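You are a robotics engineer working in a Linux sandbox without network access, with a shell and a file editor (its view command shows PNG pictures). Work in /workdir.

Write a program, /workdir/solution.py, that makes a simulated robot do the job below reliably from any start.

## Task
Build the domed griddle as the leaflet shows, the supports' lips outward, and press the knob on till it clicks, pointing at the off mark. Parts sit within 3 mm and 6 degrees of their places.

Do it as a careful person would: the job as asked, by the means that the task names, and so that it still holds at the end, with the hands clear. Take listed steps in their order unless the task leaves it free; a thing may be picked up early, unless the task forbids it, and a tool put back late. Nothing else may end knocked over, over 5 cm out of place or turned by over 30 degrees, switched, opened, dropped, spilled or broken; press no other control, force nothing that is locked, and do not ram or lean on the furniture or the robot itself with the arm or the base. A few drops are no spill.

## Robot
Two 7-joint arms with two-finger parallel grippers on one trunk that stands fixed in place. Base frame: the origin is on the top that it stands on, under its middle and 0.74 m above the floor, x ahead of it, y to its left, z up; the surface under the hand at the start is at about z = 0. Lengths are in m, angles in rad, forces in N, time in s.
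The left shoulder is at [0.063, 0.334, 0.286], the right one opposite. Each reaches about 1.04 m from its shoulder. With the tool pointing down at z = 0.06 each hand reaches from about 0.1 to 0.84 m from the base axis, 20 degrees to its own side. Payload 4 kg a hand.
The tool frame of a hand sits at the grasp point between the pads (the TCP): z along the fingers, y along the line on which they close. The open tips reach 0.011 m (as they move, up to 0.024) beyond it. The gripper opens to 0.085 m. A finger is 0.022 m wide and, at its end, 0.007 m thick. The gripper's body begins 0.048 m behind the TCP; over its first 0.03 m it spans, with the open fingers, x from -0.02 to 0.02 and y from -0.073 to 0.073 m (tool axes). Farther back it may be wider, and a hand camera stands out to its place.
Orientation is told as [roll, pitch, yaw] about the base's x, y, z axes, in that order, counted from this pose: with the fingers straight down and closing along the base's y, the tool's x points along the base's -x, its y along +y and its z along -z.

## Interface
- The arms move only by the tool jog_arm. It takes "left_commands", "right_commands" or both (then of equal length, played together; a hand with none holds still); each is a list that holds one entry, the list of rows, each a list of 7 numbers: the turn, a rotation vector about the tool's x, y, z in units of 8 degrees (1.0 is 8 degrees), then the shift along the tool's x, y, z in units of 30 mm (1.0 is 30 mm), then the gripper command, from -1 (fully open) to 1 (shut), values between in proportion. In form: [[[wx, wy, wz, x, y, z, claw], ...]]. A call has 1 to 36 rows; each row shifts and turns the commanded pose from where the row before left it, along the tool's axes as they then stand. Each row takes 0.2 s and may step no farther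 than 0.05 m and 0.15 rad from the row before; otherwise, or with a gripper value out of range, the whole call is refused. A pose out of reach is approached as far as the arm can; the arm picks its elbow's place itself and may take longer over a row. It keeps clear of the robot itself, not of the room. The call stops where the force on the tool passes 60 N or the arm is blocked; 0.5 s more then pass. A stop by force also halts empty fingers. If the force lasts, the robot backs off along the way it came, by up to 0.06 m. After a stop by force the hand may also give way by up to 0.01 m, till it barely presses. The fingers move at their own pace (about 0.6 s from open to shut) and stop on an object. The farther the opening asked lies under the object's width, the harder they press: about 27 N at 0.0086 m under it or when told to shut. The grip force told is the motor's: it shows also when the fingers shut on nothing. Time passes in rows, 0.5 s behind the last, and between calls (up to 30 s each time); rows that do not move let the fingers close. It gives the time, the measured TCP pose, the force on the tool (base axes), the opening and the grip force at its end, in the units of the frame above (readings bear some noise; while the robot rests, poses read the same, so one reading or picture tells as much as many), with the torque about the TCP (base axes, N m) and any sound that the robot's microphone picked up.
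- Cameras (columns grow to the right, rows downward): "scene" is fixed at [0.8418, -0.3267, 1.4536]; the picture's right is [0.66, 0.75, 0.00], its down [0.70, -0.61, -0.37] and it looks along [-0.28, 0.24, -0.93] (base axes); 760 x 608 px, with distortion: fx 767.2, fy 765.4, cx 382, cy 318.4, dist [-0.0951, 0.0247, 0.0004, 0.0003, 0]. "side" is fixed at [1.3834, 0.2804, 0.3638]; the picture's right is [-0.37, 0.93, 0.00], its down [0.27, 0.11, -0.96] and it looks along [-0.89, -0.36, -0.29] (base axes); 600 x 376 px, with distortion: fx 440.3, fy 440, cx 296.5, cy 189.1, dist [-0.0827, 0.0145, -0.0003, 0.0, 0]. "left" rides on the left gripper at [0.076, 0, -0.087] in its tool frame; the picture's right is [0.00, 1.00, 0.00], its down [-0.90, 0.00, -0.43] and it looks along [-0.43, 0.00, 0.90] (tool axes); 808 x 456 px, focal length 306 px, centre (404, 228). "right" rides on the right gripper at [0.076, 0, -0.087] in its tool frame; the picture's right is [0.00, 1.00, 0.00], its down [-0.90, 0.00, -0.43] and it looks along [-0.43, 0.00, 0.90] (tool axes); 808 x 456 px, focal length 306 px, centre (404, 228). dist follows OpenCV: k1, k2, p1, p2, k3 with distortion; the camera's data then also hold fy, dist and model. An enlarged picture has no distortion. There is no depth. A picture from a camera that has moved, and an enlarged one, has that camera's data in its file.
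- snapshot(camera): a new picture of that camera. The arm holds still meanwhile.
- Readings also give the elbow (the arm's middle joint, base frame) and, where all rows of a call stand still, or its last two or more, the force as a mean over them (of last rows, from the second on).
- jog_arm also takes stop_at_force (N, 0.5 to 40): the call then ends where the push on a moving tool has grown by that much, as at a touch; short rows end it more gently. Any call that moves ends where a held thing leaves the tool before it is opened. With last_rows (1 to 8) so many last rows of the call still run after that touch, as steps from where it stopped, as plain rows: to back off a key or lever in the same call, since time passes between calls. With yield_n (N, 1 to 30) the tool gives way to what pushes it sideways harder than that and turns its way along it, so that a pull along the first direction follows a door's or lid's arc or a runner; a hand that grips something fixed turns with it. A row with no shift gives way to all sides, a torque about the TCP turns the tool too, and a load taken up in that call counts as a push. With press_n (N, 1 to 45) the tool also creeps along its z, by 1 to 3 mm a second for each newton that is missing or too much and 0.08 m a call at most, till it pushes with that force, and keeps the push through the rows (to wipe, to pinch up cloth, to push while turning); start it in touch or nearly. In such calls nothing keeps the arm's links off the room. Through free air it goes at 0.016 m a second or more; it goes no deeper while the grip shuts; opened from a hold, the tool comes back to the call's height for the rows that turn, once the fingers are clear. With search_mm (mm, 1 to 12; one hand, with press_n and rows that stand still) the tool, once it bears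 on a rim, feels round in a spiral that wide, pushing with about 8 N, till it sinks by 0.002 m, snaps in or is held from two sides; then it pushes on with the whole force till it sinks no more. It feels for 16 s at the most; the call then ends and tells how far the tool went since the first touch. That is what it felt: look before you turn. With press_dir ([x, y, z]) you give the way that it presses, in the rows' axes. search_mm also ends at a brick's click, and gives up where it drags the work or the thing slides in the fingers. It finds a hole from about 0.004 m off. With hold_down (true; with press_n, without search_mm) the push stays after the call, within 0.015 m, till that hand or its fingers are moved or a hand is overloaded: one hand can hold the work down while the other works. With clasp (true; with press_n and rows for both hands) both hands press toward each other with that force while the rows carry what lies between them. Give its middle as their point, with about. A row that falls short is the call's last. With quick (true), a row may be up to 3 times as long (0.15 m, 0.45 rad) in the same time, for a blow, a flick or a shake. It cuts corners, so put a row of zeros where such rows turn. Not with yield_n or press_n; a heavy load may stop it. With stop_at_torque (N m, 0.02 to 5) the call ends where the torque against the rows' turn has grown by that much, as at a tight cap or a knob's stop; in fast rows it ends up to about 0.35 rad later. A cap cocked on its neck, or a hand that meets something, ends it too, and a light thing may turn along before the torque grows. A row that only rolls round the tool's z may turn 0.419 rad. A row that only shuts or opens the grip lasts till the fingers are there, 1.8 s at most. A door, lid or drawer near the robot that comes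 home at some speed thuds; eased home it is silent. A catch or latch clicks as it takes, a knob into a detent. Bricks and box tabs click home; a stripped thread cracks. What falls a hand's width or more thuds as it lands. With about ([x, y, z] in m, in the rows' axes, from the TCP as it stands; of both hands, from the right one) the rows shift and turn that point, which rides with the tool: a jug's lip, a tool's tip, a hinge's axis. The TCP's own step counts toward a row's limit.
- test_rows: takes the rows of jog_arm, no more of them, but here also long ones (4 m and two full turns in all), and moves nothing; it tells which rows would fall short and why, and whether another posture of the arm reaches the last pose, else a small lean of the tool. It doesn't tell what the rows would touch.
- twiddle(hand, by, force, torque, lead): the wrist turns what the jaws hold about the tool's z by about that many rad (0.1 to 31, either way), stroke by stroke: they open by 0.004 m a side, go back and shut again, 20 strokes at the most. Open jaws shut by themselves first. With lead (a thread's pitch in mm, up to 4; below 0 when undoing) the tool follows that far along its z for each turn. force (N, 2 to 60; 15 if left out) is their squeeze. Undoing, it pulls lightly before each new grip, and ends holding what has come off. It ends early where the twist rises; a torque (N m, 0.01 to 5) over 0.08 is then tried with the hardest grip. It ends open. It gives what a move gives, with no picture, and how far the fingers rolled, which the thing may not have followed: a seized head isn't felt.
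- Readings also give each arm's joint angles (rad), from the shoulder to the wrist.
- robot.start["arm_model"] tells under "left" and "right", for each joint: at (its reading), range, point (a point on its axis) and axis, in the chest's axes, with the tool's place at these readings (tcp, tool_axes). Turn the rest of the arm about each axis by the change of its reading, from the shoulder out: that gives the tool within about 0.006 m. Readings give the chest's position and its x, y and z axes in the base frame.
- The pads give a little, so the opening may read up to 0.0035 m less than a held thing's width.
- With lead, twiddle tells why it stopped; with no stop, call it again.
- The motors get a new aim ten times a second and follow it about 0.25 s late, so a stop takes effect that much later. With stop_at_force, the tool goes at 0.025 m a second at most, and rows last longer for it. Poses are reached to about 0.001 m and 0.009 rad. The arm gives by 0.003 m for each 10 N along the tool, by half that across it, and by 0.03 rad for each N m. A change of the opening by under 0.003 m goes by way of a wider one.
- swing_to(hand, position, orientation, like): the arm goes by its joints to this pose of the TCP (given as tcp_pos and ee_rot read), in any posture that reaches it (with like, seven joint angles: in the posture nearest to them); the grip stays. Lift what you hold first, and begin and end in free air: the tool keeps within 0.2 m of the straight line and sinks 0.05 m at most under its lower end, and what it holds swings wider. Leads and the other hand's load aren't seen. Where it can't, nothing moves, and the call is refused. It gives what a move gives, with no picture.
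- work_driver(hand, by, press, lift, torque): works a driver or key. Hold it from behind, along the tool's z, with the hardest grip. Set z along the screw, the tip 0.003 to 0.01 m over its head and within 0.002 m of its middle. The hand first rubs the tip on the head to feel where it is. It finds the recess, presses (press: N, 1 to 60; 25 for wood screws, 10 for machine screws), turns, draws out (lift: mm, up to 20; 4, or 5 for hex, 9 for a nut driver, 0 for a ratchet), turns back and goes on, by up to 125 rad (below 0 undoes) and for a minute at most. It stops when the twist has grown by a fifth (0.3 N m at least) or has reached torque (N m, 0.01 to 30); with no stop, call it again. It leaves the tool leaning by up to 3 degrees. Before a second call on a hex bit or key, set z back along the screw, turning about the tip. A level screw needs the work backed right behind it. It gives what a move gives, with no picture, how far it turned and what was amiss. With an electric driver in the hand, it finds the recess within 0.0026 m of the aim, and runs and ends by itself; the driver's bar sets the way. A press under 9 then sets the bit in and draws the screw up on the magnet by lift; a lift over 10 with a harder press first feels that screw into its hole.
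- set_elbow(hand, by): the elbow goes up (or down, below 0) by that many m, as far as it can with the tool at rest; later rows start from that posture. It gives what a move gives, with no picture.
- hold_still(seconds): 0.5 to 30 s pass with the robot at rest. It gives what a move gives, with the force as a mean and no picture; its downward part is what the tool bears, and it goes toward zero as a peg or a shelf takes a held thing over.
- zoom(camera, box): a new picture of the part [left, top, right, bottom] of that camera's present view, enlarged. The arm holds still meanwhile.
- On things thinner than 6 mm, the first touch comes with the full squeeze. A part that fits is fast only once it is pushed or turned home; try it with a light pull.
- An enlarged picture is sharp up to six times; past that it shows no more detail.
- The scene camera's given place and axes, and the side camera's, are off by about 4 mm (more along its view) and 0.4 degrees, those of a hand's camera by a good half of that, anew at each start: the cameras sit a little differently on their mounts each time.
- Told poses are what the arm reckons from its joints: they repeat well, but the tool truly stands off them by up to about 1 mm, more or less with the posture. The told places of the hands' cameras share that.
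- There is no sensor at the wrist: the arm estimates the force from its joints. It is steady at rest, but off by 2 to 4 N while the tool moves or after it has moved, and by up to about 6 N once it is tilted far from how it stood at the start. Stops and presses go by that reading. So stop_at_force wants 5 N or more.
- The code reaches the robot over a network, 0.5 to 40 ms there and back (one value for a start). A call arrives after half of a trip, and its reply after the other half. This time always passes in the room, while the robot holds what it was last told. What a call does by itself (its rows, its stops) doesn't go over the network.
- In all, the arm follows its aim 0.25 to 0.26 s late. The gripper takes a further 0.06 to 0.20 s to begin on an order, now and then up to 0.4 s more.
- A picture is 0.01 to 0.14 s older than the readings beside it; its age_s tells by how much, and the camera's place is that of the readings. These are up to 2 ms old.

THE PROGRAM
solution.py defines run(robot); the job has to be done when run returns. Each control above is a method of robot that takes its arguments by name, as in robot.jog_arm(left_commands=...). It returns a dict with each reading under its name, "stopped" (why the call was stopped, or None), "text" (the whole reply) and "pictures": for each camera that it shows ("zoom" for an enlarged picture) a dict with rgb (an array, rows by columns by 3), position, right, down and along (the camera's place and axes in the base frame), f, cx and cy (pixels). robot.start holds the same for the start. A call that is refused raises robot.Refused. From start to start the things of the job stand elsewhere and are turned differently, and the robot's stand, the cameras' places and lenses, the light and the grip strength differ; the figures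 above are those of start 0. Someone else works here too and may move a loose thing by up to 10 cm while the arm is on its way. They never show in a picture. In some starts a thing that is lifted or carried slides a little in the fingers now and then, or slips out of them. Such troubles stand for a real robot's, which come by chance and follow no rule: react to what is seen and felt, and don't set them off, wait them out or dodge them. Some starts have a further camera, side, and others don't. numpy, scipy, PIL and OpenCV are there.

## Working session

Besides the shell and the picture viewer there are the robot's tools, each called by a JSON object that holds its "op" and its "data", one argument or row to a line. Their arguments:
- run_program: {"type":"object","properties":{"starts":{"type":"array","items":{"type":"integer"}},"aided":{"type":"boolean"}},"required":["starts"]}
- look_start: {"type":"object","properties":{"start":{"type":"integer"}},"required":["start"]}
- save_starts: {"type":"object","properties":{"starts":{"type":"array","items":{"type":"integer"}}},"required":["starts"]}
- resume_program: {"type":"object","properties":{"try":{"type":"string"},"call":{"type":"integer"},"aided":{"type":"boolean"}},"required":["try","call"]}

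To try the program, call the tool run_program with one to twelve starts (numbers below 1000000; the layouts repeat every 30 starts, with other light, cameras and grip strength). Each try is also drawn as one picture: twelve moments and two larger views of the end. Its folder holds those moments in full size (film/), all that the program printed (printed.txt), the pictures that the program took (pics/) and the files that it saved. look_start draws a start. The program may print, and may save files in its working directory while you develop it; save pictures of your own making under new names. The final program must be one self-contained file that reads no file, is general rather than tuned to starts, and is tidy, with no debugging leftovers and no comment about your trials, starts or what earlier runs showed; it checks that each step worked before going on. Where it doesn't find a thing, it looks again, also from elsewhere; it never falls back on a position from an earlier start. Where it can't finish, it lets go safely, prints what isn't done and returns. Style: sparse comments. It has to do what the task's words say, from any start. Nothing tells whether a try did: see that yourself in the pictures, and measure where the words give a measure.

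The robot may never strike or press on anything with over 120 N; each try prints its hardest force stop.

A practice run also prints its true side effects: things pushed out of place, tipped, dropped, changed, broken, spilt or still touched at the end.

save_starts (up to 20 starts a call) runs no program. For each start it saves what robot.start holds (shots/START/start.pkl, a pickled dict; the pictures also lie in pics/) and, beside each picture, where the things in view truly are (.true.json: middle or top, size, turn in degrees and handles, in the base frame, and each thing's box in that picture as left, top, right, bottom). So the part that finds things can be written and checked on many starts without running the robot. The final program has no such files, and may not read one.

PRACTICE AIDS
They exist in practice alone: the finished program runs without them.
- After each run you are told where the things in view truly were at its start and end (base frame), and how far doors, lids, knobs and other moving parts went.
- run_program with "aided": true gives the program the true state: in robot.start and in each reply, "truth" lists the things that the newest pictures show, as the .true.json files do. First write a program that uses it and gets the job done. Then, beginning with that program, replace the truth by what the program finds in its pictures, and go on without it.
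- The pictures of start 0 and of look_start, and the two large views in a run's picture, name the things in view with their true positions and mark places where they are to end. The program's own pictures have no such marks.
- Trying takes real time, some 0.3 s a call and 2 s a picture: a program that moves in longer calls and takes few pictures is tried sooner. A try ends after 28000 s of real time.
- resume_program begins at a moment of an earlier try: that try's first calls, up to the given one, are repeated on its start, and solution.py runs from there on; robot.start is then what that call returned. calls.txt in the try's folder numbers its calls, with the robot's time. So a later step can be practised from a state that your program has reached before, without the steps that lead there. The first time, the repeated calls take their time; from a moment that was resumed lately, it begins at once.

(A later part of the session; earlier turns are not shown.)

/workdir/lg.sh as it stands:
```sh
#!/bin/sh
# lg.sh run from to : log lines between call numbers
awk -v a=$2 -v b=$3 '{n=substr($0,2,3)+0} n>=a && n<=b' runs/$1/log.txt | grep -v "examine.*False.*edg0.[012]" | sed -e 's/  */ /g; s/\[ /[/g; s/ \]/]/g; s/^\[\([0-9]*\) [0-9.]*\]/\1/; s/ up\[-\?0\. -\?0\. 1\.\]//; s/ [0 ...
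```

{"op": "run_program", "data": {
  "starts": [10,16,17,24,29,1,3,5,7,12,15,19],
  "aided": true
}}

```text
start 10: the program ran to its end; ended at 1217 s after 622 calls; force stops 0; side effects: none; picture: runs/020_start10/film.png
truly, at the start (base frame, m): griddle base middle [0.456, -0.091, 0.034], turned -179.0 degrees; burner body middle [0.184, 0.085, 0.016], turned -146.0 degrees; flame ring middle [0.254, -0.109, 0.011], turned -106.0 degrees; burner cap middle [0.257, -0.019, 0.009], turned 156.0 degrees; dome support middle [0.259, -0.258, 0.007], turned 164.0 degrees; dome support middle [0.163, -0.281, 0.026], turned 177.0 degrees; dome support middle [0.108, -0.266, 0.026], turned -146.0 degrees; griddle dome middle [0.761, -0.026, 0.028], turned -135.0 degrees; control knob middle [0.142, -0.075, 0.011], turned 50.0 degrees; leaflet middle [0.542, -0.369, 0.133], turned 178.0 degrees
truly, at the end (base frame, m): griddle base middle [0.456, -0.091, 0.034], turned -179.0 degrees; burner body middle [0.449, -0.113, 0.04], turned -180.0 degrees; flame ring middle [0.456, -0.114, 0.059], turned -150.0 degrees; burner cap middle [0.455, -0.114, 0.072], turned 172.0 degrees; dome support middle [0.458, -0.21, 0.067], turned -89.0 degrees; dome support middle [0.54, -0.063, 0.067], turned 31.0 degrees; dome support middle [0.372, -0.065, 0.067], turned 151.0 degrees; griddle dome middle [0.457, -0.113, 0.11], turned 180.0 degrees; control knob middle [0.455, 0.015, 0.052], turned 178.0 degrees; leaflet middle [0.542, -0.369, 0.133], turned 178.0 degrees
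Trouble: the body slipped out of the fingers
Trouble: no grip suits the cap
Trouble: the cap is nowhere to be seen
Trouble: the support slipped out of the fingers
Trouble: the support slipped out of the fingers
Trouble: the support slipped out of the fingers
Trouble: the support slipped out of the fingers
Trouble: the support doesn't sit right
Trouble: the support isn't where it was
Trouble: the support slipped out of the fingers
The griddle is built.
calls 622 clock 1216.7

start 16: the program ran to its end; ended at 525 s after 309 calls; force stops 0; side effects: none; picture: runs/020_start16/film.png
truly, at the start (base frame, m): griddle base middle [0.505, -0.06, 0.034], turned 23.0 degrees; burner body middle [0.167, 0.02, 0.016], turned 90.0 degrees; flame ring middle [0.015, -0.131, 0.011], turned -14.0 degrees; burner cap middle [0.28, 0.065, 0.009], turned -115.0 degrees; dome support middle [0.307, -0.136, 0.026], turned 1.0 degrees; dome support middle [0.288, -0.077, 0.026], turned -34.0 degrees; dome support middle [0.231, -0.268, 0.026], turned 138.0 degrees; griddle dome middle [0.814, -0.062, 0.028], turned 93.0 degrees; control knob middle [0.208, -0.06, 0.011], turned 161.0 degrees; leaflet middle [0.495, -0.359, 0.133], turned 180.0 degrees
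truly, at the end (base frame, m): griddle base middle [0.505, -0.06, 0.034], turned 23.0 degrees; burner body middle [0.502, -0.037, 0.04], turned 22.0 degrees; flame ring middle [0.496, -0.04, 0.059], turned 22.0 degrees; burner cap middle [0.496, -0.04, 0.072], turned -152.0 degrees; dome support middle [0.459, 0.05, 0.067], turned 113.0 degrees; dome support middle [0.593, -0.051, 0.067], turned -7.0 degrees; dome support middle [0.438, -0.116, 0.067], turned -127.0 degrees; griddle dome middle [0.496, -0.039, 0.11], turned 22.0 degrees; control knob middle [0.546, -0.157, 0.052], turned 23.0 degrees; leaflet middle [0.495, -0.359, 0.133], turned 180.0 degrees
Trouble: the support slipped out of the fingers
Trouble: the support slipped out of the fingers
Trouble: the dome may not sit right
The griddle is built.
calls 309 clock 524.8

start 17: the program ran to its end; ended at 463 s after 285 calls; force stops 0; side effects: none; picture: runs/020_start17/film.png
truly, at the start (base frame, m): griddle base middle [0.438, 0.095, 0.034], turned 15.0 degrees; burner body middle [0.206, 0.084, 0.016], turned 16.0 degrees; flame ring middle [0.118, 0.025, 0.011], turned 81.0 degrees; burner cap middle [0.078, -0.147, 0.009], turned 37.0 degrees; dome support middle [0.261, -0.112, 0.026], turned -45.0 degrees; dome support middle [0.22, -0.185, 0.031], turned 0.0 degrees; dome support middle [0.228, -0.233, 0.026], turned 72.0 degrees; griddle dome middle [0.887, -0.102, 0.028], turned -75.0 degrees; control knob middle [0.197, -0.006, 0.011], turned -103.0 degrees; leaflet middle [0.494, -0.361, 0.133], turned 178.0 degrees
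truly, at the end (base frame, m): griddle base middle [0.438, 0.095, 0.034], turned 15.0 degrees; burner body middle [0.438, 0.119, 0.04], turned 15.0 degrees; flame ring middle [0.432, 0.117, 0.059], turned 60.0 degrees; burner cap middle [0.432, 0.116, 0.072], turned 113.0 degrees; dome support middle [0.363, 0.049, 0.067], turned -135.0 degrees; dome support middle [0.525, 0.092, 0.067], turned -15.0 degrees; dome support middle [0.407, 0.211, 0.067], turned 105.0 degrees; griddle dome middle [0.432, 0.117, 0.11], turned 15.0 degrees; control knob middle [0.465, -0.007, 0.052], turned 16.0 degrees
Trouble: the ring slipped out of the fingers
Trouble: the support slipped out of the fingers
Trouble: the support slipped out of the fingers
Trouble: the dome has moved
The griddle is built.
calls 285 clock 462.9

start 24: the program ran to its end; ended at 531 s after 304 calls; force stops 0; side effects: none; picture: runs/020_start24/film.png
truly, at the start (base frame, m): griddle base middle [0.318, 0.141, 0.034], turned -133.0 degrees; burner body middle [0.073, 0.078, 0.016], turned -90.0 degrees; flame ring middle [0.055, -0.089, 0.011], turned -127.0 degrees; burner cap middle [0.207, -0.293, 0.009], turned 48.0 degrees; dome support middle [0.258, -0.074, 0.031], turned -135.0 degrees; dome support middle [0.315, -0.187, 0.026], turned 100.0 degrees; dome support middle [0.252, -0.187, 0.026], turned -95.0 degrees; griddle dome middle [0.558, 0.347, 0.028], turned -139.0 degrees; control knob middle [0.212, 0.024, 0.011], turned -127.0 degrees; leaflet middle [0.517, -0.028, 0.133], turned -135.0 degrees
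truly, at the end (base frame, m): griddle base middle [0.318, 0.141, 0.034], turned -133.0 degrees; burner body middle [0.329, 0.121, 0.04], turned -133.0 degrees; flame ring middle [0.333, 0.126, 0.059], turned -77.0 degrees; burner cap middle [0.333, 0.125, 0.072], turned 51.0 degrees; dome support middle [0.356, 0.221, 0.067], turned 78.0 degrees; dome support middle [0.242, 0.097, 0.067], turned -163.0 degrees; dome support middle [0.406, 0.06, 0.067], turned -43.0 degrees; griddle dome middle [0.335, 0.126, 0.11], turned -132.0 degrees; control knob middle [0.24, 0.213, 0.052], turned -132.0 degrees; leaflet middle [0.518, -0.028, 0.133], turned -135.0 degrees
Trouble: the support slipped out of the fingers
Trouble: the support slipped out of the fingers
Trouble: the knob slipped out of the fingers
The griddle is built.
calls 304 clock 530.3

start 29: the program ran to its end; ended at 798 s after 407 calls; force stops 0; side effects: none; picture: runs/020_start29/film.png
truly, at the start (base frame, m): griddle base middle [0.407, -0.01, 0.034], turned -178.0 degrees; burner body middle [0.169, 0.029, 0.016], turned 112.0 degrees; flame ring middle [0.143, 0.146, 0.011], turned 151.0 degrees; burner cap middle [-0.005, -0.125, 0.009], turned 29.0 degrees; dome support middle [0.442, -0.201, 0.026], turned 161.0 degrees; dome support middle [0.278, -0.216, 0.026], turned -131.0 degrees; dome support middle [0.126, -0.282, 0.026], turned 67.0 degrees; griddle dome middle [0.773, 0.072, 0.028], turned 142.0 degrees; control knob middle [0.247, 0.027, 0.011], turned -158.0 degrees; leaflet middle [0.451, -0.366, 0.133], turned 178.0 degrees
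truly, at the end (base frame, m): griddle base middle [0.407, -0.01, 0.034], turned -178.0 degrees; burner body middle [0.402, -0.032, 0.04], turned -178.0 degrees; flame ring middle [0.409, -0.031, 0.059], turned -9.0 degrees; burner cap middle [0.409, -0.031, 0.072], turned 46.0 degrees; dome support middle [0.323, 0.013, 0.067], turned 152.0 degrees; dome support middle [0.49, 0.019, 0.067], turned 32.0 degrees; dome support middle [0.411, -0.129, 0.067], turned -88.0 degrees; griddle dome middle [0.409, -0.032, 0.11], turned 2.0 degrees; control knob middle [0.403, 0.096, 0.052], turned -180.0 degrees; leaflet middle [0.451, -0.366, 0.133], turned 178.0 degrees
Trouble: the body slipped out of the fingers
Trouble: the ring slipped out of the fingers
Trouble: the ring slipped out of the fingers
Trouble: the ring slipped out of the fingers
Trouble: the support slipped out of the fingers
Trouble: the hand met something
Trouble: the support slipped out of the fingers
Trouble: the support isn't where it was
Trouble: the knob slipped out of the fingers
The griddle is built.
calls 407 clock 797.6

start 1: the program ran to its end; ended at 851 s after 428 calls; force stops 0; side effects: none; picture: runs/020_start1/film.png
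truly, at the start (base frame, m): griddle base middle [0.347, 0.165, 0.034], turned -134.0 degrees; burner body middle [0.042, 0.109, 0.016], turned 19.0 degrees; flame ring middle [0.161, 0.018, 0.011], turned 3.0 degrees; burner cap middle [0.237, -0.217, 0.009], turned -94.0 degrees; dome support middle [0.252, -0.007, 0.026], turned -104.0 degrees; dome support middle [0.301, -0.119, 0.026], turned -10.0 degrees; dome support middle [0.173, -0.159, 0.031], turned -135.0 degrees; griddle dome middle [0.527, 0.424, 0.028], turned -83.0 degrees; control knob middle [0.082, -0.035, 0.011], turned 128.0 degrees; leaflet middle [0.556, -0.023, 0.133], turned -131.0 degrees
truly, at the end (base frame, m): griddle base middle [0.347, 0.165, 0.034], turned -134.0 degrees; burner body middle [0.358, 0.145, 0.04], turned -134.0 degrees; flame ring middle [0.362, 0.15, 0.059], turned 31.0 degrees; burner cap middle [0.361, 0.15, 0.072], turned -100.0 degrees; dome support middle [0.433, 0.083, 0.067], turned -44.0 degrees; dome support middle [0.386, 0.244, 0.067], turned 76.0 degrees; dome support middle [0.27, 0.123, 0.067], turned -163.0 degrees; griddle dome middle [0.364, 0.15, 0.11], turned -134.0 degrees; control knob middle [0.27, 0.238, 0.052], turned -131.0 degrees; leaflet middle [0.558, -0.022, 0.133], turned -132.0 degrees
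Trouble: the body slipped out of the fingers
Trouble: the support slipped out of the fingers
Trouble: the support slipped out of the fingers
Trouble: the support isn't gripped
Trouble: the support slipped out of the fingers
Trouble: the support isn't gripped
Trouble: the support slipped out of the fingers
Trouble: the support isn't where it was
Trouble: the knob slipped out of the fingers
The griddle is built.
calls 428 clock 851.3

start 3: the program ran to its end; ended at 1039 s after 522 calls; force stops 0; side effects: none; picture: runs/020_start3/film.png
truly, at the start (base frame, m): griddle base middle [0.39, 0.12, 0.034], turned -94.0 degrees; burner body middle [0.22, -0.096, 0.016], turned 167.0 degrees; flame ring middle [0.269, -0.206, 0.011], turned 115.0 degrees; burner cap middle [0.501, -0.363, 0.009], turned -54.0 degrees; dome support middle [0.485, -0.12, 0.031], turned -90.0 degrees; dome support middle [0.528, -0.175, 0.011], turned 1.0 degrees; dome support middle [0.436, -0.277, 0.011], turned -110.0 degrees; griddle dome middle [0.384, 0.473, 0.028], turned 108.0 degrees; control knob middle [0.417, -0.177, 0.011], turned 16.0 degrees; leaflet middle [0.657, 0.029, 0.133], turned -91.0 degrees
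truly, at the end (base frame, m): griddle base middle [0.39, 0.12, 0.034], turned -94.0 degrees; burner body middle [0.412, 0.112, 0.04], turned -94.0 degrees; flame ring middle [0.412, 0.119, 0.059], turned 171.0 degrees; burner cap middle [0.412, 0.12, 0.072], turned 169.0 degrees; dome support middle [0.509, 0.112, 0.067], turned -5.0 degrees; dome support middle [0.357, 0.038, 0.067], turned -124.0 degrees; dome support middle [0.37, 0.205, 0.067], turned 116.0 degrees; griddle dome middle [0.412, 0.118, 0.11], turned 86.0 degrees; control knob middle [0.285, 0.128, 0.052], turned -95.0 degrees; leaflet middle [0.659, 0.029, 0.133], turned -91.0 degrees
Trouble: the body slipped out of the fingers
Trouble: the body slipped out of the fingers
Trouble: the ring slipped out of the fingers
Trouble: the cap slipped out of the fingers
Trouble: the cap slipped out of the fingers
Trouble: the support slipped out of the fingers
Trouble: the support slipped out of the fingers
Trouble: the support slipped out of the fingers
Trouble: the support isn't gripped
Trouble: the support slipped out of the fingers
Trouble: the support slipped out of the fingers
Trouble: the knob slipped out of the fingers
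Trouble: no grip suits the knob
The griddle is built.
calls 522 clock 1038.5

start 5: the program ran to its end; ended at 482 s after 267 calls; force stops 0; side effects: none; picture: runs/020_start5/film.png
truly, at the start (base frame, m): griddle base middle [0.431, -0.059, 0.034], turned -176.0 degrees; burner body middle [0.106, 0.105, 0.016], turned 120.0 degrees; flame ring middle [0.109, -0.047, 0.011], turned 101.0 degrees; burner cap middle [0.214, 0.019, 0.009], turned -150.0 degrees; dome support middle [0.257, -0.144, 0.026], turned -46.0 degrees; dome support middle [0.258, -0.27, 0.026], turned -153.0 degrees; dome support middle [0.154, -0.344, 0.026], turned 25.0 degrees; griddle dome middle [0.696, -0.006, 0.028], turned -92.0 degrees; control knob middle [0.186, -0.109, 0.011], turned -65.0 degrees; leaflet middle [0.553, -0.367, 0.133], turned 180.0 degrees
truly, at the end (base frame, m): griddle base middle [0.431, -0.059, 0.034], turned -176.0 degrees; burner body middle [0.426, -0.082, 0.04], turned -176.0 degrees; flame ring middle [0.433, -0.082, 0.059], turned -129.0 degrees; burner cap middle [0.433, -0.082, 0.072], turned 154.0 degrees; dome support middle [0.439, -0.179, 0.067], turned -86.0 degrees; dome support middle [0.345, -0.039, 0.067], turned 154.0 degrees; dome support middle [0.513, -0.027, 0.067], turned 34.0 degrees; griddle dome middle [0.434, -0.081, 0.11], turned -176.0 degrees; control knob middle [0.423, 0.046, 0.052], turned -176.0 degrees; leaflet middle [0.553, -0.367, 0.133], turned 180.0 degrees
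Trouble: the ring slipped out of the fingers
The griddle is built.
calls 267 clock 481.4

start 7: the program ran to its end; ended at 836 s after 447 calls; force stops 0; side effects: none; picture: runs/020_start7/film.png
truly, at the start (base frame, m): griddle base middle [0.47, -0.078, 0.034], turned -167.0 degrees; burner body middle [0.199, 0.054, 0.016], turned 140.0 degrees; flame ring middle [0.043, -0.097, 0.011], turned -86.0 degrees; burner cap middle [0.101, 0.044, 0.009], turned 51.0 degrees; dome support middle [0.263, -0.256, 0.007], turned 1.0 degrees; dome support middle [0.24, -0.368, 0.026], turned -66.0 degrees; dome support middle [0.118, -0.255, 0.026], turned 132.0 degrees; griddle dome middle [0.81, 0.042, 0.028], turned -50.0 degrees; control knob middle [0.285, -0.108, 0.011], turned -132.0 degrees; leaflet middle [0.56, -0.366, 0.133], turned -179.0 degrees
truly, at the end (base frame, m): griddle base middle [0.47, -0.078, 0.034], turned -167.0 degrees; burner body middle [0.468, -0.102, 0.04], turned -167.0 degrees; flame ring middle [0.476, -0.1, 0.059], turned -28.0 degrees; burner cap middle [0.476, -0.1, 0.072], turned -103.0 degrees; dome support middle [0.498, -0.194, 0.067], turned -76.0 degrees; dome support middle [0.546, -0.033, 0.067], turned 43.0 degrees; dome support middle [0.382, -0.072, 0.067], turned 165.0 degrees; griddle dome middle [0.475, -0.1, 0.11], turned -167.0 degrees; control knob middle [0.446, 0.025, 0.052], turned -166.0 degrees; leaflet middle [0.56, -0.366, 0.133], turned -179.0 degrees
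Trouble: the ring slipped out of the fingers
Trouble: the cap slipped out of the fingers
Trouble: the support slipped out of the fingers
Trouble: the support slipped out of the fingers
Trouble: the support isn't gripped
Trouble: the knob slipped out of the fingers
The griddle is built.
calls 447 clock 835.6

start 12: the program ran to its end; ended at 555 s after 318 calls; force stops 0; side effects: none; picture: runs/020_start12/film.png
truly, at the start (base frame, m): griddle base middle [0.485, -0.014, 0.034], turned 29.0 degrees; burner body middle [0.232, 0.039, 0.016], turned -30.0 degrees; flame ring middle [0.147, -0.061, 0.011], turned -117.0 degrees; burner cap middle [0.248, -0.314, 0.009], turned 104.0 degrees; dome support middle [0.328, -0.242, 0.026], turned -128.0 degrees; dome support middle [0.22, -0.185, 0.031], turned 0.0 degrees; dome support middle [0.108, -0.249, 0.026], turned -105.0 degrees; griddle dome middle [0.862, -0.022, 0.028], turned 178.0 degrees; control knob middle [0.265, -0.085, 0.011], turned -68.0 degrees; leaflet middle [0.575, -0.35, 0.133], turned -176.0 degrees
truly, at the end (base frame, m): griddle base middle [0.485, -0.014, 0.034], turned 29.0 degrees; burner body middle [0.48, 0.009, 0.04], turned 30.0 degrees; flame ring middle [0.474, 0.005, 0.059], turned -117.0 degrees; burner cap middle [0.474, 0.004, 0.072], turned 145.0 degrees; dome support middle [0.571, 0.004, 0.067], turned -1.0 degrees; dome support middle [0.427, 0.09, 0.067], turned 119.0 degrees; dome support middle [0.424, -0.077, 0.067], turned -121.0 degrees; griddle dome middle [0.474, 0.006, 0.11], turned -151.0 degrees; control knob middle [0.537, -0.106, 0.052], turned 29.0 degrees; leaflet middle [0.575, -0.35, 0.133], turned -176.0 degrees
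Trouble: the body slipped out of the fingers
Trouble: the cap slipped out of the fingers
Trouble: the support slipped out of the fingers
Trouble: the knob slipped out of the fingers
The griddle is built.
calls 318 clock 554.6

start 15: the program ran to its end; ended at 1003 s after 561 calls; force stops 0; side effects: none; picture: runs/020_start15/film.png
truly, at the start (base frame, m): griddle base middle [0.367, 0.217, 0.034], turned -84.0 degrees; burner body middle [0.241, 0.024, 0.016], turned -29.0 degrees; flame ring middle [0.655, -0.134, 0.011], turned -77.0 degrees; burner cap middle [0.36, -0.008, 0.009], turned -100.0 degrees; dome support middle [0.552, -0.028, 0.026], turned -19.0 degrees; dome support middle [0.426, 0.035, 0.026], turned -166.0 degrees; dome support middle [0.406, -0.215, 0.026], turned -23.0 degrees; griddle dome middle [0.331, 0.504, 0.028], turned 0.0 degrees; control knob middle [0.401, -0.151, 0.011], turned 101.0 degrees; leaflet middle [0.664, 0.249, 0.133], turned -88.0 degrees
truly, at the end (base frame, m): griddle base middle [0.367, 0.216, 0.034], turned -84.0 degrees; burner body middle [0.39, 0.212, 0.04], turned -83.0 degrees; flame ring middle [0.39, 0.218, 0.059], turned -44.0 degrees; burner cap middle [0.39, 0.219, 0.072], turned -133.0 degrees; dome support middle [0.486, 0.229, 0.067], turned 6.0 degrees; dome support middle [0.35, 0.131, 0.067], turned -114.0 degrees; dome support middle [0.333, 0.297, 0.067], turned 126.0 degrees; griddle dome middle [0.388, 0.218, 0.11], turned 96.0 degrees; control knob middle [0.262, 0.206, 0.052], turned -83.0 degrees; leaflet middle [0.664, 0.249, 0.133], turned -88.0 degrees
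Trouble: the body doesn't show in the fingers
Trouble: the body slipped out of the fingers
Trouble: the body isn't where it was
Trouble: the body slipped out of the fingers
Trouble: the cap slipped out of the fingers
Trouble: the support slipped out of the fingers
Trouble: the support slipped out of the fingers
Trouble: the support doesn't sit right
Trouble: the support isn't where it was
Trouble: the support doesn't go in
Trouble: the knob slipped out of the fingers
Trouble: the knob slipped out of the fingers
The griddle is built.
calls 561 clock 1002.6

start 19: the program ran to its end; ended at 1019 s after 592 calls; force stops 0; side effects: none; picture: runs/020_start19/film.png
truly, at the start (base frame, m): griddle base middle [0.41, 0.213, 0.034], turned -92.0 degrees; burner body middle [0.16, 0.092, 0.016], turned 3.0 degrees; flame ring middle [0.293, -0.176, 0.011], turned -50.0 degrees; burner cap middle [0.327, 0.0, 0.009], turned 135.0 degrees; dome support middle [0.42, -0.042, 0.026], turned 117.0 degrees; dome support middle [0.411, -0.08, 0.011], turned -164.0 degrees; dome support middle [0.374, -0.198, 0.026], turned -134.0 degrees; griddle dome middle [0.385, 0.493, 0.028], turned -159.0 degrees; control knob middle [0.375, -0.138, 0.011], turned -82.0 degrees; leaflet middle [0.664, 0.2, 0.133], turned -90.0 degrees
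truly, at the end (base frame, m): griddle base middle [0.41, 0.213, 0.034], turned -92.0 degrees; burner body middle [0.432, 0.204, 0.04], turned -93.0 degrees; flame ring middle [0.432, 0.211, 0.059], turned 10.0 degrees; burner cap middle [0.431, 0.211, 0.072], turned 148.0 degrees; dome support middle [0.388, 0.297, 0.067], turned 118.0 degrees; dome support middle [0.381, 0.129, 0.067], turned -123.0 degrees; dome support middle [0.529, 0.208, 0.067], turned -2.0 degrees; griddle dome middle [0.433, 0.212, 0.11], turned -92.0 degrees; control knob middle [0.305, 0.217, 0.052], turned -91.0 degrees; leaflet middle [0.664, 0.2, 0.133], turned -90.0 degrees
Trouble: the body slipped out of the fingers
Trouble: the body can't be put there with this grip
Trouble: the body isn't where it was
Trouble: the body doesn't show clearly
Trouble: the body doesn't show clearly
Trouble: the body doesn't show clearly
Trouble: the body doesn't show clearly
Trouble: the body doesn't show clearly
Trouble: the body doesn't show clearly
Trouble: the body doesn't show clearly
Trouble: the body doesn't show clearly
Trouble: the body doesn't show clearly
Trouble: the body doesn't show clearly
Trouble: the body doesn't show clearly
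Trouble: the body doesn't show clearly
Trouble: the body doesn't show clearly
Trouble: the body doesn't show clearly
Trouble: the body doesn't show clearly
Trouble: the body doesn't show clearly
Trouble: the body doesn't show clearly
Trouble: the body doesn't show clearly
Trouble: the body doesn't show clearly
Trouble: the body doesn't show clearly
Trouble: the support slipped out of the fingers
Trouble: the support slipped out of the fingers
Trouble: the knob slipped out of the fingers
The griddle is built.
calls 592 clock 1019.3
```

```bash
cd /workdir; cat /tmp/h035.txt; ls runs/020_start19 | grep -v jpg; ./lg.sh 020_start19 20 110 200 | head -150
```

```text
ok 30 clean 30 of 30
calls.txt
film
film.png
log.txt
pics
printed.txt
solution.py
views.pkl
20 . jog_a 1 r[153. 91.5 114.5] F[0.9 1.9 1.1] g0.0651 
21 . jog_a 16 stop_=7 r[152. 91.9 39.6] F[0.4 1.4 0.8] g0.0651 
22 . jog_a 1 r[152. 91.7 39.9] F[1.5 1.7 0.2] g0.0519 
23 . jog_a 6 r[151.9 91.1 114.9] F[0.4 1.7 0.2] g0.0519 
23 FORCED DROP body [151.9 91.1 114.9]
26 . jog_a 2 r[152.3 91.6 114.7] F[1.3 2.7 1.7] g0.0 
26 ! fit_part the body slipped out of the fingers
27 . jog_a 1 r[152.3 91.6 114.6] F[1. 2.2 2.4] g0.012 
27 > fit_part body
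28 spotted body [50. 144. 0.] yaw0.0 ERR[1.9 -9. 0.] dyaw-109.0 tilt180
28 plan_move body right goal[432.3 211.5 24.] yaw-92.3 c2.3 w0.0518 lean0
28 > study body
29 . swing 0 r[82.7 122.1 131.] F[1.8 1.2 -0.9] g0.012 dq0.02 
31 examine body True col-0.29 edg0.76 [56.6 146.4 32.2] yaw109.3 up[-0. 0. -1.] ERR[-0.6 -0.1 0.2] dyaw0.3 tilt180
31 plan_move body NONE
31 plan_move body NONE
31 plan_move body NONE
31 plan_move body NONE
31 plan_move body left goal[157.5 87. 19.4] yaw-161.2 up[-0.47 0.81 0.34] c5.4 w0.0518 lean60
31 plan_move body left goal[182.5 238. 30.4] yaw-60.6 up[-0.81 0.47 0.34] c4.7 w0.0518 lean40
31 plan_move body NONE
31 plan_move body NONE
31 plan_move body NONE
31 plan_move body NONE
31 plan_move body NONE
31 plan_move body NONE
31 plan_move body NONE
31 plan_move body NONE
31 plan_move body NONE
31 > take
32 . jog_a 1 l[611.8 478.9 338.6] F[1.7 0.1 0.8] g0.0651 
33 . swing 0 r[254.6 -214.2 415.4] F[1.1 0.1 0.6] g0.012 dq0.01 
34 . swing 0 l[409.2 134. 166.5] F[1.3 -0.6 -0.6] g0.0651 dq0.01 
35 . swing 0 l[77.3 128.5 114.7] F[0.3 -1. -1.4] g0.0651 dq0.03 
36 examine body True col-0.28 edg0.78 [57.7 145.8 32.3] yaw109.4 up[-0. 0. -1.] ERR[0.5 -0.7 0.3] dyaw0.4 tilt180
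37 . jog_a 1 l[79.7 127.1 114.8] F[-0.3 -0.1 0.1] g0.0651 
38 . jog_a 20 stop_=7 l[63.4 140.9 25.5] F[-1.4 0.2 1.3] g0.0651 
39 . jog_a 1 l[63.4 141. 25.6] F[-1.2 0.2 1.7] g0.0519 
40 . jog_a 8 l[79.9 127. 115.] F[-0.2 0.9 -1.6] g0.0519 
40 > set_down left
41 REFUSED swing_to it found no way there; nothing moved {'position': array([0.21, 0.28, 0.15]), 'like': array([-1.19, 1.09, -0.86, 2.14, -0. , 1.19, 2.34])} left [array([1.086, 0.592, -0.003, 2.096, 
42 REFUSED swing_to it found no way there; nothing moved {'position': array([0.21, 0.28, 0.15]), 'like': array([-0.01, 1.05, 0.89, 2.18, -0.6 , 1.72, -2.58])} left [array([1.086, 0.592, -0.003, 2.096,
43 REFUSED swing_to it found no way there; nothing moved {'position': array([0.21, 0.28, 0.15]), 'like': array([-1.35, 1.38, -1.22, 2.13, 0.27, 1.24, 1.89])} left [array([1.086, 0.592, -0.003, 2.096, 
43 ! set_down the body can't be put there with this grip
43 ! fit_part the body can't be put there with this grip
44 . jog_a 6 l[90.7 118.6 180.5] F[-1.3 1.2 -0.8] g0.0519 
44 > set_down left
45 . swing 0 l[181.5 98.4 150.1] F[-0.1 0.6 -1.7] g0.0519 dq0.02 
46 . jog_a 6 l[155.3 120.8 55.2] F[-1.2 -0.5 -1.4] g0.0519 
46 > ease_down
47 . jog_a 11 stop_=6 l[156.2 120.2 25.4] F[-0.6 0.6 1.6] g0.0519 STOP in row 10 (left hand): touch 
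48 . jog_a 1 l[154.7 120.6 25.4] F[-0.9 0.9 1.1] g0.0621 
49 . jog_a 9 l[177.3 101. 139.9] F[-0.5 1. -0.5] g0.0621 
49 > fit_part body
49 plan_move body NONE
49 > study body
50 . swing 0 l[165. 101.2 130.8] F[1.5 0.2 -0.1] g0.0621 dq0.06 
52 examine body True col0.26 edg0.75 [149.5 125.1 32.2] yaw109.8 up[-0. -0. -1.] ERR[-0.8 -0.4 0.2] dyaw0.8 tilt180
52 plan_move body NONE
52 plan_move body NONE
52 plan_move body NONE
52 plan_move body NONE
52 plan_move body left goal[157.5 112. 19.4] yaw-161.2 up[-0.47 0.81 0.34] c5.8 w0.0518 lean60
52 plan_move body left goal[163. 117.5 30.4] yaw-150.6 up[-0.81 0.47 0.34] c4.4 w0.0518 lean60
52 plan_move body left goal[514.4 -264.4 31.8] yaw-45.0 up[-0.94 0. 0.34] c4.3 w0.0518 lean40
52 plan_move body left goal[188. 7.5 30.4] yaw150.6 up[-0.81 -0.47 0.34] c5.4 w0.0518 lean40
52 plan_move body NONE
52 plan_move body NONE
52 plan_move body NONE
52 plan_move body NONE
52 plan_move body NONE
52 plan_move body NONE
52 plan_move body NONE
52 > take
53 . jog_a 1 l[165.2 101.2 130.8] F[0.7 0.3 0.] g0.0651 
54 . swing 0 r[222.5 -284.5 484.9] F[0.4 2.1 2.8] g0.012 dq0.05 
55 . swing 0 l[158.8 98.7 114.8] F[-0.8 -0.4 1.] g0.0651 dq0.02 
56 examine body True col0.19 edg0.74 [150. 124.3 32.6] yaw104.9 up[-0. -0. -1.] ERR[0.2 -1. 0.6] dyaw-4.1 tilt180
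57 . jog_a 1 l[157.5 97.1 114.5] F[1. -1.5 0.5] g0.0651 
58 . jog_a 20 stop_=7 l[152. 118.3 24.7] F[-0.8 0.8 2.3] g0.0651 
59 . jog_a 1 l[152. 118.1 24.8] F[-0.9 1. 2.4] g0.0519 
60 . jog_a 8 l[157.6 96.8 114.5] F[-0.2 0.8 0.3] g0.0519 
60 > set_down left
60 route left 3
61 . swing 0 l[231.3 61.5 130.] F[-0.2 -0.1 -0.7] g0.0519 dq0.03 
62 . swing 0 l[354.4 -173.7 178.3] F[0.5 -1. -2.3] g0.0519 dq0.01 
63 . swing 0 l[477.4 -227.8 150.1] F[-0.7 -2.2 0.3] g0.0519 dq0.01 
64 . jog_a 5 l[517.7 -266.7 70.3] F[0.2 -2.3 -0.4] g0.0519 
64 > ease_down
65 . jog_a 11 stop_=6 l[519. -266.9 41.1] F[0.7 -1.5 1.7] g0.0519 STOP in row 10 (left hand): touch 
66 . jog_a 1 l[518. -266.8 41.2] F[0.2 -1.5 0.6] g0.0624 
67 . jog_a 9 l[483.5 -232.6 141.1] F[-0.5 -1.7 -1.7] g0.0624 
67 > fit_part body
67 plan_move body NONE
67 > study body
68 . swing 0 l[341.2 38.9 199.7] F[1.1 -0.8 -0.4] g0.0624 dq0.01 
69 . swing 0 r[527.3 -275.5 151.6] F[0.6 0.8 1.] g0.012 dq0.01 
70 rack fit [484.4 -79.4 0.] yaw89.9 share0.86
72 . swing 0 r[529.1 -275.2 151.4] F[1.6 2.3 0.6] g0.012 dq0.03 
73 examine body False col0.27 edg0.38 [515.5 -250. 12.1] yaw-48.6 up[0.78 -0.28 0.56] ERR[9.5 0.9 1.4] dyaw-25.6 tilt56
73 examine body False col0.30 edg0.34 [512.5 -255.7 16.7] yaw-149.3 up[0.66 0.61 0.44] ERR[-0.3 -3.1 3.3] dyaw-126.3 tilt56
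73 examine body False col0.28 edg0.44 [515.6 -249.8 12.1] yaw-146.7 up[0.53 0.64 0.56] ERR[1.9 1.1 -0.3] dyaw-123.7 tilt56
73 > forget body
73 ! study the body isn't where it was
73 ! fit_part the body isn't where it was
73 > fit_part body
74 spotted body [494. -232. 0.] yaw0.0 ERR[-6.1 9. -9.] dyaw23.0 tilt56
74 plan_move body right goal[432.3 211.5 24.] yaw-92.3 c1.8 w0.0518 lean0
74 > study body
75 . swing 0 r[501. -230.3 135.9] F[1. 1.3 -0.2] g0.012 dq0.03 
77 examine body True col0.32 edg0.77 [502.6 -252. 12.2] yaw-23.5 up[0.59 -0.59 0.55] ERR[-0.5 0. 0.1] dyaw-0.5 tilt56
77 plan_move body right goal[432.3 211.5 24.] yaw-92.3 c2.9 w0.0518 lean36
77 > take
78 . jog_a 1 r[501.4 -230.6 135.9] F[1.1 1.2 0.6] g0.0645 
79 . swing 0 l[307. 261.1 238.9] F[0.1 -1.2 -0.9] g0.0624 dq0.01 
80 . swing 0 r[497.7 -204.9 114.5] F[1.9 0.3 0.] g0.0645 dq0.02 
81 examine body True col0.57 edg0.69 [498.1 -251. 12.3] yaw-29.7 up[0.48 -0.68 0.56] ERR[-1.7 0.1 -0.5] dyaw-6.7 tilt56
81 plan_move body right goal[432.3 211.5 24.] yaw-92.3 c2.9 w0.0518 lean36
82 . jog_a 1 r[497.8 -205. 114.7] F[1.8 2.1 0.8] g0.0645 
83 . swing 0 r[507.3 -204.3 115.4] F[2.4 0.5 1.7] g0.0645 dq0.01 
84 examine body True col0.55 edg0.86 [503. -251.2 12.4] yaw-25.3 up[0.58 -0.59 0.56] ERR[0.1 0.6 0.4] dyaw-2.3 tilt56
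84 plan_move body right goal[432.3 211.5 24.] yaw-92.3 c2.5 w0.0518 lean36
85 . jog_a 1 r[507.2 -204.6 115.5] F[2.8 1.9 0.8] g0.0645 
86 . swing 0 r[499.6 -204.6 115.2] F[2.5 2.4 -0.4] g0.0645 dq0.01 
87 examine body True col0.60 edg0.72 [509.5 -249.8 12.2] yaw-19.0 up[0.68 -0.48 0.56] ERR[2.8 2. 0.9] dyaw4.0 tilt56
87 plan_move body right goal[432.3 211.5 24.] yaw-92.3 c2.7 w0.0518 lean36
87 ! take the body doesn't show clearly
87 ! fit_part the body doesn't show clearly
87 > fit_part body
87 plan_move body right goal[432.3 211.5 24.] yaw-92.3 c2.7 w0.0518 lean36
87 > study body
88 . swing 0 r[509.3 -240.3 145.5] F[1.5 1.3 0.1] g0.0645 dq0.04 
90 examine body True col0.57 edg0.80 [503.5 -251.5 12.2] yaw-23.9 up[0.58 -0.59 0.56] ERR[0.3 0.4 0.3] dyaw-0.9 tilt56
90 plan_move body right goal[432.3 211.5 24.] yaw-92.3 c2.6 w0.0518 lean36
90 > take
91 . jog_a 1 r[509.3 -240.2 145.6] F[-0.3 0.7 1.] g0.0645 
92 . swing 0 r[499.1 -204.8 114.8] F[2.7 0.3 0.8] g0.0645 dq0.00 
93 examine body True col0.64 edg0.73 [509.3 -250. 12.3] yaw-18.7 up[0.68 -0.48 0.56] ERR[2.5 1.8 0.9] dyaw4.3 tilt56
93 plan_move body right goal[432.3 211.5 24.] yaw-92.3 c2.7 w0.0518 lean36
94 . jog_a 1 r[499.2 -205. 115.] F[2.6 0.8 0.3] g0.0645 
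95 . swing 0 r[493.8 -205.4 115.1] F[1. 1.1 1.5] g0.0645 dq0.01 
96 examine body True col0.60 edg0.81 [503.4 -250.8 12.4] yaw-24.1 up[0.59 -0.58 0.56] ERR[0.2 1.1 0.5] dyaw-1.1 tilt56
96 plan_move body right goal[432.3 211.5 24.] yaw-92.3 c2.5 w0.0518 lean36
97 . jog_a 1 r[493.9 -205.5 115.1] F[0.6 1.6 2.9] g0.0645 
98 . swing 0 r[499.3 -204.3 114.6] F[1.2 0. 0.4] g0.0645 dq0.01 
99 examine body True col0.62 edg0.73 [509.2 -249.7 12.3] yaw-18.6 up[0.68 -0.48 0.56] ERR[2.5 2.1 0.9] dyaw4.4 tilt56
99 plan_move body right goal[432.3 211.5 24.] yaw-92.3 c2.7 w0.0518 lean36
99 ! take the body doesn't show clearly
99 ! fit_part the body doesn't show clearly
99 > fit_part body
```

```bash
cd /workdir && for r in 15 10 3 1 7 29 16; do echo "== $r"; grep -n "^\[.*\] ! fit_" runs/020_start$r/log.txt | grep -v slipped | cut -c1-110; done; ./lg.sh 020_start10 95 175 200 | grep -v NONE | head -120
```

```text
== 15
61:[ 45   94.8] ! fit_part the body doesn't show in the fingers
149:[ 92  202.4] ! fit_part the body isn't where it was
435:[298  541.4] ! fit_part the support doesn't sit right
451:[305  554.5] ! fit_part the support isn't where it was
572:[398  715.5] ! fit_part the support doesn't go in
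== 10
334:[177  396.3] ! fit_part no grip suits the cap
435:[231  504.5] ! fit_part the cap is nowhere to be seen
752:[424  844.7] ! fit_part the support doesn't sit right
768:[431  859.3] ! fit_part the support isn't where it was
== 3
459:[280  564.6] ! fit_part the support isn't gripped
685:[423  861.0] ! fit_part no grip suits the knob
== 1
278:[172  340.9] ! fit_part the support isn't gripped
396:[232  479.8] ! fit_part the support isn't gripped
529:[306  635.4] ! fit_part the support isn't where it was
== 7
380:[242  456.8] ! fit_part the support isn't gripped
== 29
374:[228  453.0] ! fit_part the hand met something
453:[276  537.4] ! fit_part the support isn't where it was
== 16
388:[281  470.8] ! fit_dome the dome may not sit right
95 examine ring True col0.40 edg0.61 [253.7 -108.7 0.1] yaw1.0 ERR[-0.3 0.3 0.1] dyaw107.0 tilt0
96 . jog_a 1 r[260.3 -104.8 115.1] F[0.1 0.2 0.4] g0.0689 
97 . jog_a 19 stop_=7 r[256.1 -107.6 30.2] F[-0.2 -2.6 0.7] g0.0689 
98 . jog_a 1 r[256.1 -107.5 30.] F[-0.9 -0.7 2.] g0.0561 
99 . jog_a 7 r[259.6 -105.2 115.9] F[0.5 -0.2 -1.9] g0.0561 
100 . swing 0 r[462.8 -114.4 149.3] F[0.1 -1.5 -1.9] g0.0561 dq0.03 
101 measure_base [456.2 -90.2 0.] yaw-179.1 ERR[0.2 0.9 2.5] dyaw-0.1 tilt0 share0.85
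102 . jog_a 4 r[458.1 -113. 99.2] F[-0.4 -0.5 -1.3] g0.0561 
104 in_hand ring change 1.1mm 0.8deg ERR[-0.7 0.2 1.7] dyaw106.6 tilt0
104 measure_base [456.6 -90.1 -0.] yaw-179.1 ERR[0.6 0.9 2.5] dyaw-0.1 tilt0 share0.86
105 . jog_a 3 r[458.9 -113. 90.5] F[0. -0.8 -1.3] g0.0561 
106 . jog_a 3 r[460.5 -112.8 89.5] F[-0.5 -2.9 -1.2] g0.0561 
106 settle [0.5 0.1 0.1] [-0.02 -0.2 0.2]
107 . jog_a 11 stop_=7 r[460.3 -112.8 77.7] F[-0.5 -1.6 1.] g0.0561 STOP in row 9 (right hand): touch 
107 lower True [0.3 0.1 1.3]
108 . jog_a 1 r[460.4 -112.8 77.7] F[-0.1 -1.1 1.4] g0.0664 
109 . jog_a 6 r[463.5 -113.9 143.] F[-0.2 -1.1 -2.] g0.0664 
110 sits ring True off [-0.9 0.1 0.1] yaw-0.1 up[-0.02 0.01 1.] col0.54 edg0.73 ERR[-0.4 -0.6 0.1] dyaw-29.3 tilt0
110 > fit_part cap
112 . swing 0 r[357.2 2.4 261.9] F[0.8 -1.3 -1.6] g0.0664 dq0.03 
113 > comb cap right
113 examine cap False col0.41 edg0.30 [513.6 15.5 40.] yaw0.0 ERR[256.6 34.4 39.5] dyaw-156.0 tilt0
113 examine cap False col-0.97 edg0.58 [450. -108.6 63.5] yaw0.7 ERR[193. -89.6 63.] dyaw-155.3 tilt0
113 examine cap False col0.20 edg0.32 [453.2 3.8 67.8] yaw0.4 up[-0. 1. -0.] ERR[196.2 14.3 58.8] dyaw-155.6 tilt0
113 examine cap False col-0.86 edg0.36 [414.4 -115.3 98.5] yaw148.3 up[0. 1. -0.] ERR[161.9 -89.1 89.5] dyaw-7.7 tilt0
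113 examine cap False col-0.97 edg0.58 [450. -108.6 63.5] yaw0.6 ERR[193. -89.6 63.] dyaw-155.4 tilt0
113 examine cap False col0.41 edg0.32 [397.4 2.6 67.8] yaw1.2 up[-0. 1. -0.] ERR[140.5 13.1 58.8] dyaw-154.8 tilt0
117 . swing 0 r[611.6 -178.8 338.6] F[0.4 0.2 -1.3] g0.0664 dq0.03 
118 . swing 0 l[447.1 99.1 255.2] F[-0.9 0.8 0.1] g0.0853 dq0.01 
119 . swing 0 l[130. 31. 188.3] F[-1.5 -1.2 1.3] g0.0853 dq0.05 
120 > comb cap left
120 examine cap False col-0.46 edg0.34 [40.6 298.3 27.8] yaw-57.0 up[-0. 1. -0.] ERR[-223.6 312.7 18.8] dyaw147.0 tilt0
121 examine cap False col-0.49 edg0.38 [36. 302.8 27.8] yaw-52.5 up[0. 1. -0.] ERR[-227.7 316.6 18.8] dyaw151.5 tilt0
123 . swing 0 r[517.2 -88.3 260.7] F[0.2 -1.7 0.1] g0.0664 dq0.08 
124 > comb cap right
128 . swing 0 l[111.4 -77.8 174.6] F[-0.4 0.1 -1.7] g0.0853 dq0.02 
129 > comb cap left
129 examine cap False col-0.96 edg0.30 [21.5 -317.4 27.8] yaw-105.5 up[-0. 1. -0.] ERR[-243.7 -296.2 18.8] dyaw98.5 tilt0
132 . swing 0 l[52.2 104. 415.5] F[-1.7 -0.3 -0.2] g0.0853 dq0.11 
133 . swing 0 r[451. 188.2 188.1] F[-0.4 -0.9 0.3] g0.0664 dq0.02 
134 > comb cap right
136 . swing 0 r[551.6 -38.3 339.2] F[-1.1 0.7 -1.3] g0.0664 dq0.03 
137 . swing 0 l[256.2 310.2 174.9] F[0.4 -0.1 -0.5] g0.0853 dq0.03 
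138 > comb cap left
138 examine cap False col-0.78 edg0.58 [62.3 287.1 27.8] yaw151.6 up[-0. 1. 0.] ERR[-190.6 313.6 18.8] dyaw-4.4 tilt0
141 . swing 0 l[451.2 435.8 199.2] F[-0.8 -2.1 0.4] g0.0853 dq0.01 
142 . swing 0 r[-23.5 114.7 188.7] F[-1.5 -1. -0.4] g0.0664 dq0.05 
143 > comb cap right
146 . swing 0 l[608.7 122.6 188.2] F[-1.3 0.5 0.1] g0.0853 dq0.01 
147 > comb cap left
149 . swing 0 r[42.9 215.9 747.4] F[-0.4 -0.9 -0.6] g0.0664 dq0.04 
150 . swing 0 l[293. -308.2 174.9] F[-0.4 -0.4 -0.4] g0.0853 dq0.02 
151 > comb cap left
151 examine cap False col-0.88 edg0.32 [326. -299.3 27.8] yaw90.1 up[-0. 1. 0.] ERR[77.5 -280.3 18.8] dyaw-65.9 tilt0
152 examine cap False col-0.88 edg0.32 [344.3 -307.5 27.8] yaw-88.7 up[0. 1. 0.] ERR[78.8 -288.7 18.8] dyaw115.3 tilt0
152 examine cap False col-0.88 edg0.34 [344.3 -308.3 27.8] yaw-88.9 up[0. 1. 0.] ERR[78.8 -289.4 18.8] dyaw115.1 tilt0
155 . swing 0 r[323. 148.5 747.9] F[-1.3 0. -2.5] g0.0664 dq0.17 
156 . swing 0 l[19.8 -83.7 175.] F[-0.1 -1. -0.6] g0.0853 dq0.04 
157 > comb cap left
158 examine cap False col-0.72 edg0.34 [31.2 309.2 27.8] yaw-76.8 up[0. 1. 0.] ERR[-234.1 326.2 18.8] dyaw127.2 tilt0
159 route left 3
160 . swing 0 l[137.9 -5.3 225.6] F[-1. -1. -0.7] g0.0853 dq0.04 
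161 . swing 0 l[49.9 208.6 129.6] F[0.3 -2.2 1.4] g0.0853 dq0.07 
162 . swing 0 l[-68.8 301.3 174.9] F[-0.7 -0.4 1.3] g0.0853 dq0.17 
163 > comb cap left
167 . swing 0 r[635.1 -229.4 188.8] F[0.1 -0.6 -1.6] g0.0664 dq0.02 
168 > comb cap right
168 examine cap False col0.39 edg0.39 [367.9 -304.1 27.8] yaw58.2 up[0. 1. 0.] ERR[118.2 -289.6 18.8] dyaw-97.8 tilt0
169 examine cap True col0.78 edg0.50 [380.1 -303.9 22.] yaw63.7 up[-0.01 0.93 0.38] ERR[130.1 -288.3 16.2] dyaw-92.3 tilt0
169 > study cap
170 . swing 0 r[393.1 -274.1 140.6] F[-1.4 -2.8 -0.6] g0.0664 dq0.00 
171 leaflet fit [541.4 -367.9 0.] yaw178.6 ERR[-0.6 0.8 -0.6] dyaw0.6 tilt0 share0.76
171 rack fit [218.8 -184.7 0.] yaw0.2 share0.82
173 . swing 0 r[707.4 -152.2 533.] F[2.2 0. -2.7] g0.0664 dq0.01 
173 route left 3
174 . swing 0 l[37.9 155.1 208.2] F[-0.2 -1.1 0.3] g0.0853 dq0.02 
175 . swing 0 l[122.3 -24.2 170.9] F[-0.9 -0.7 0.4] g0.0853 dq0.03 
```

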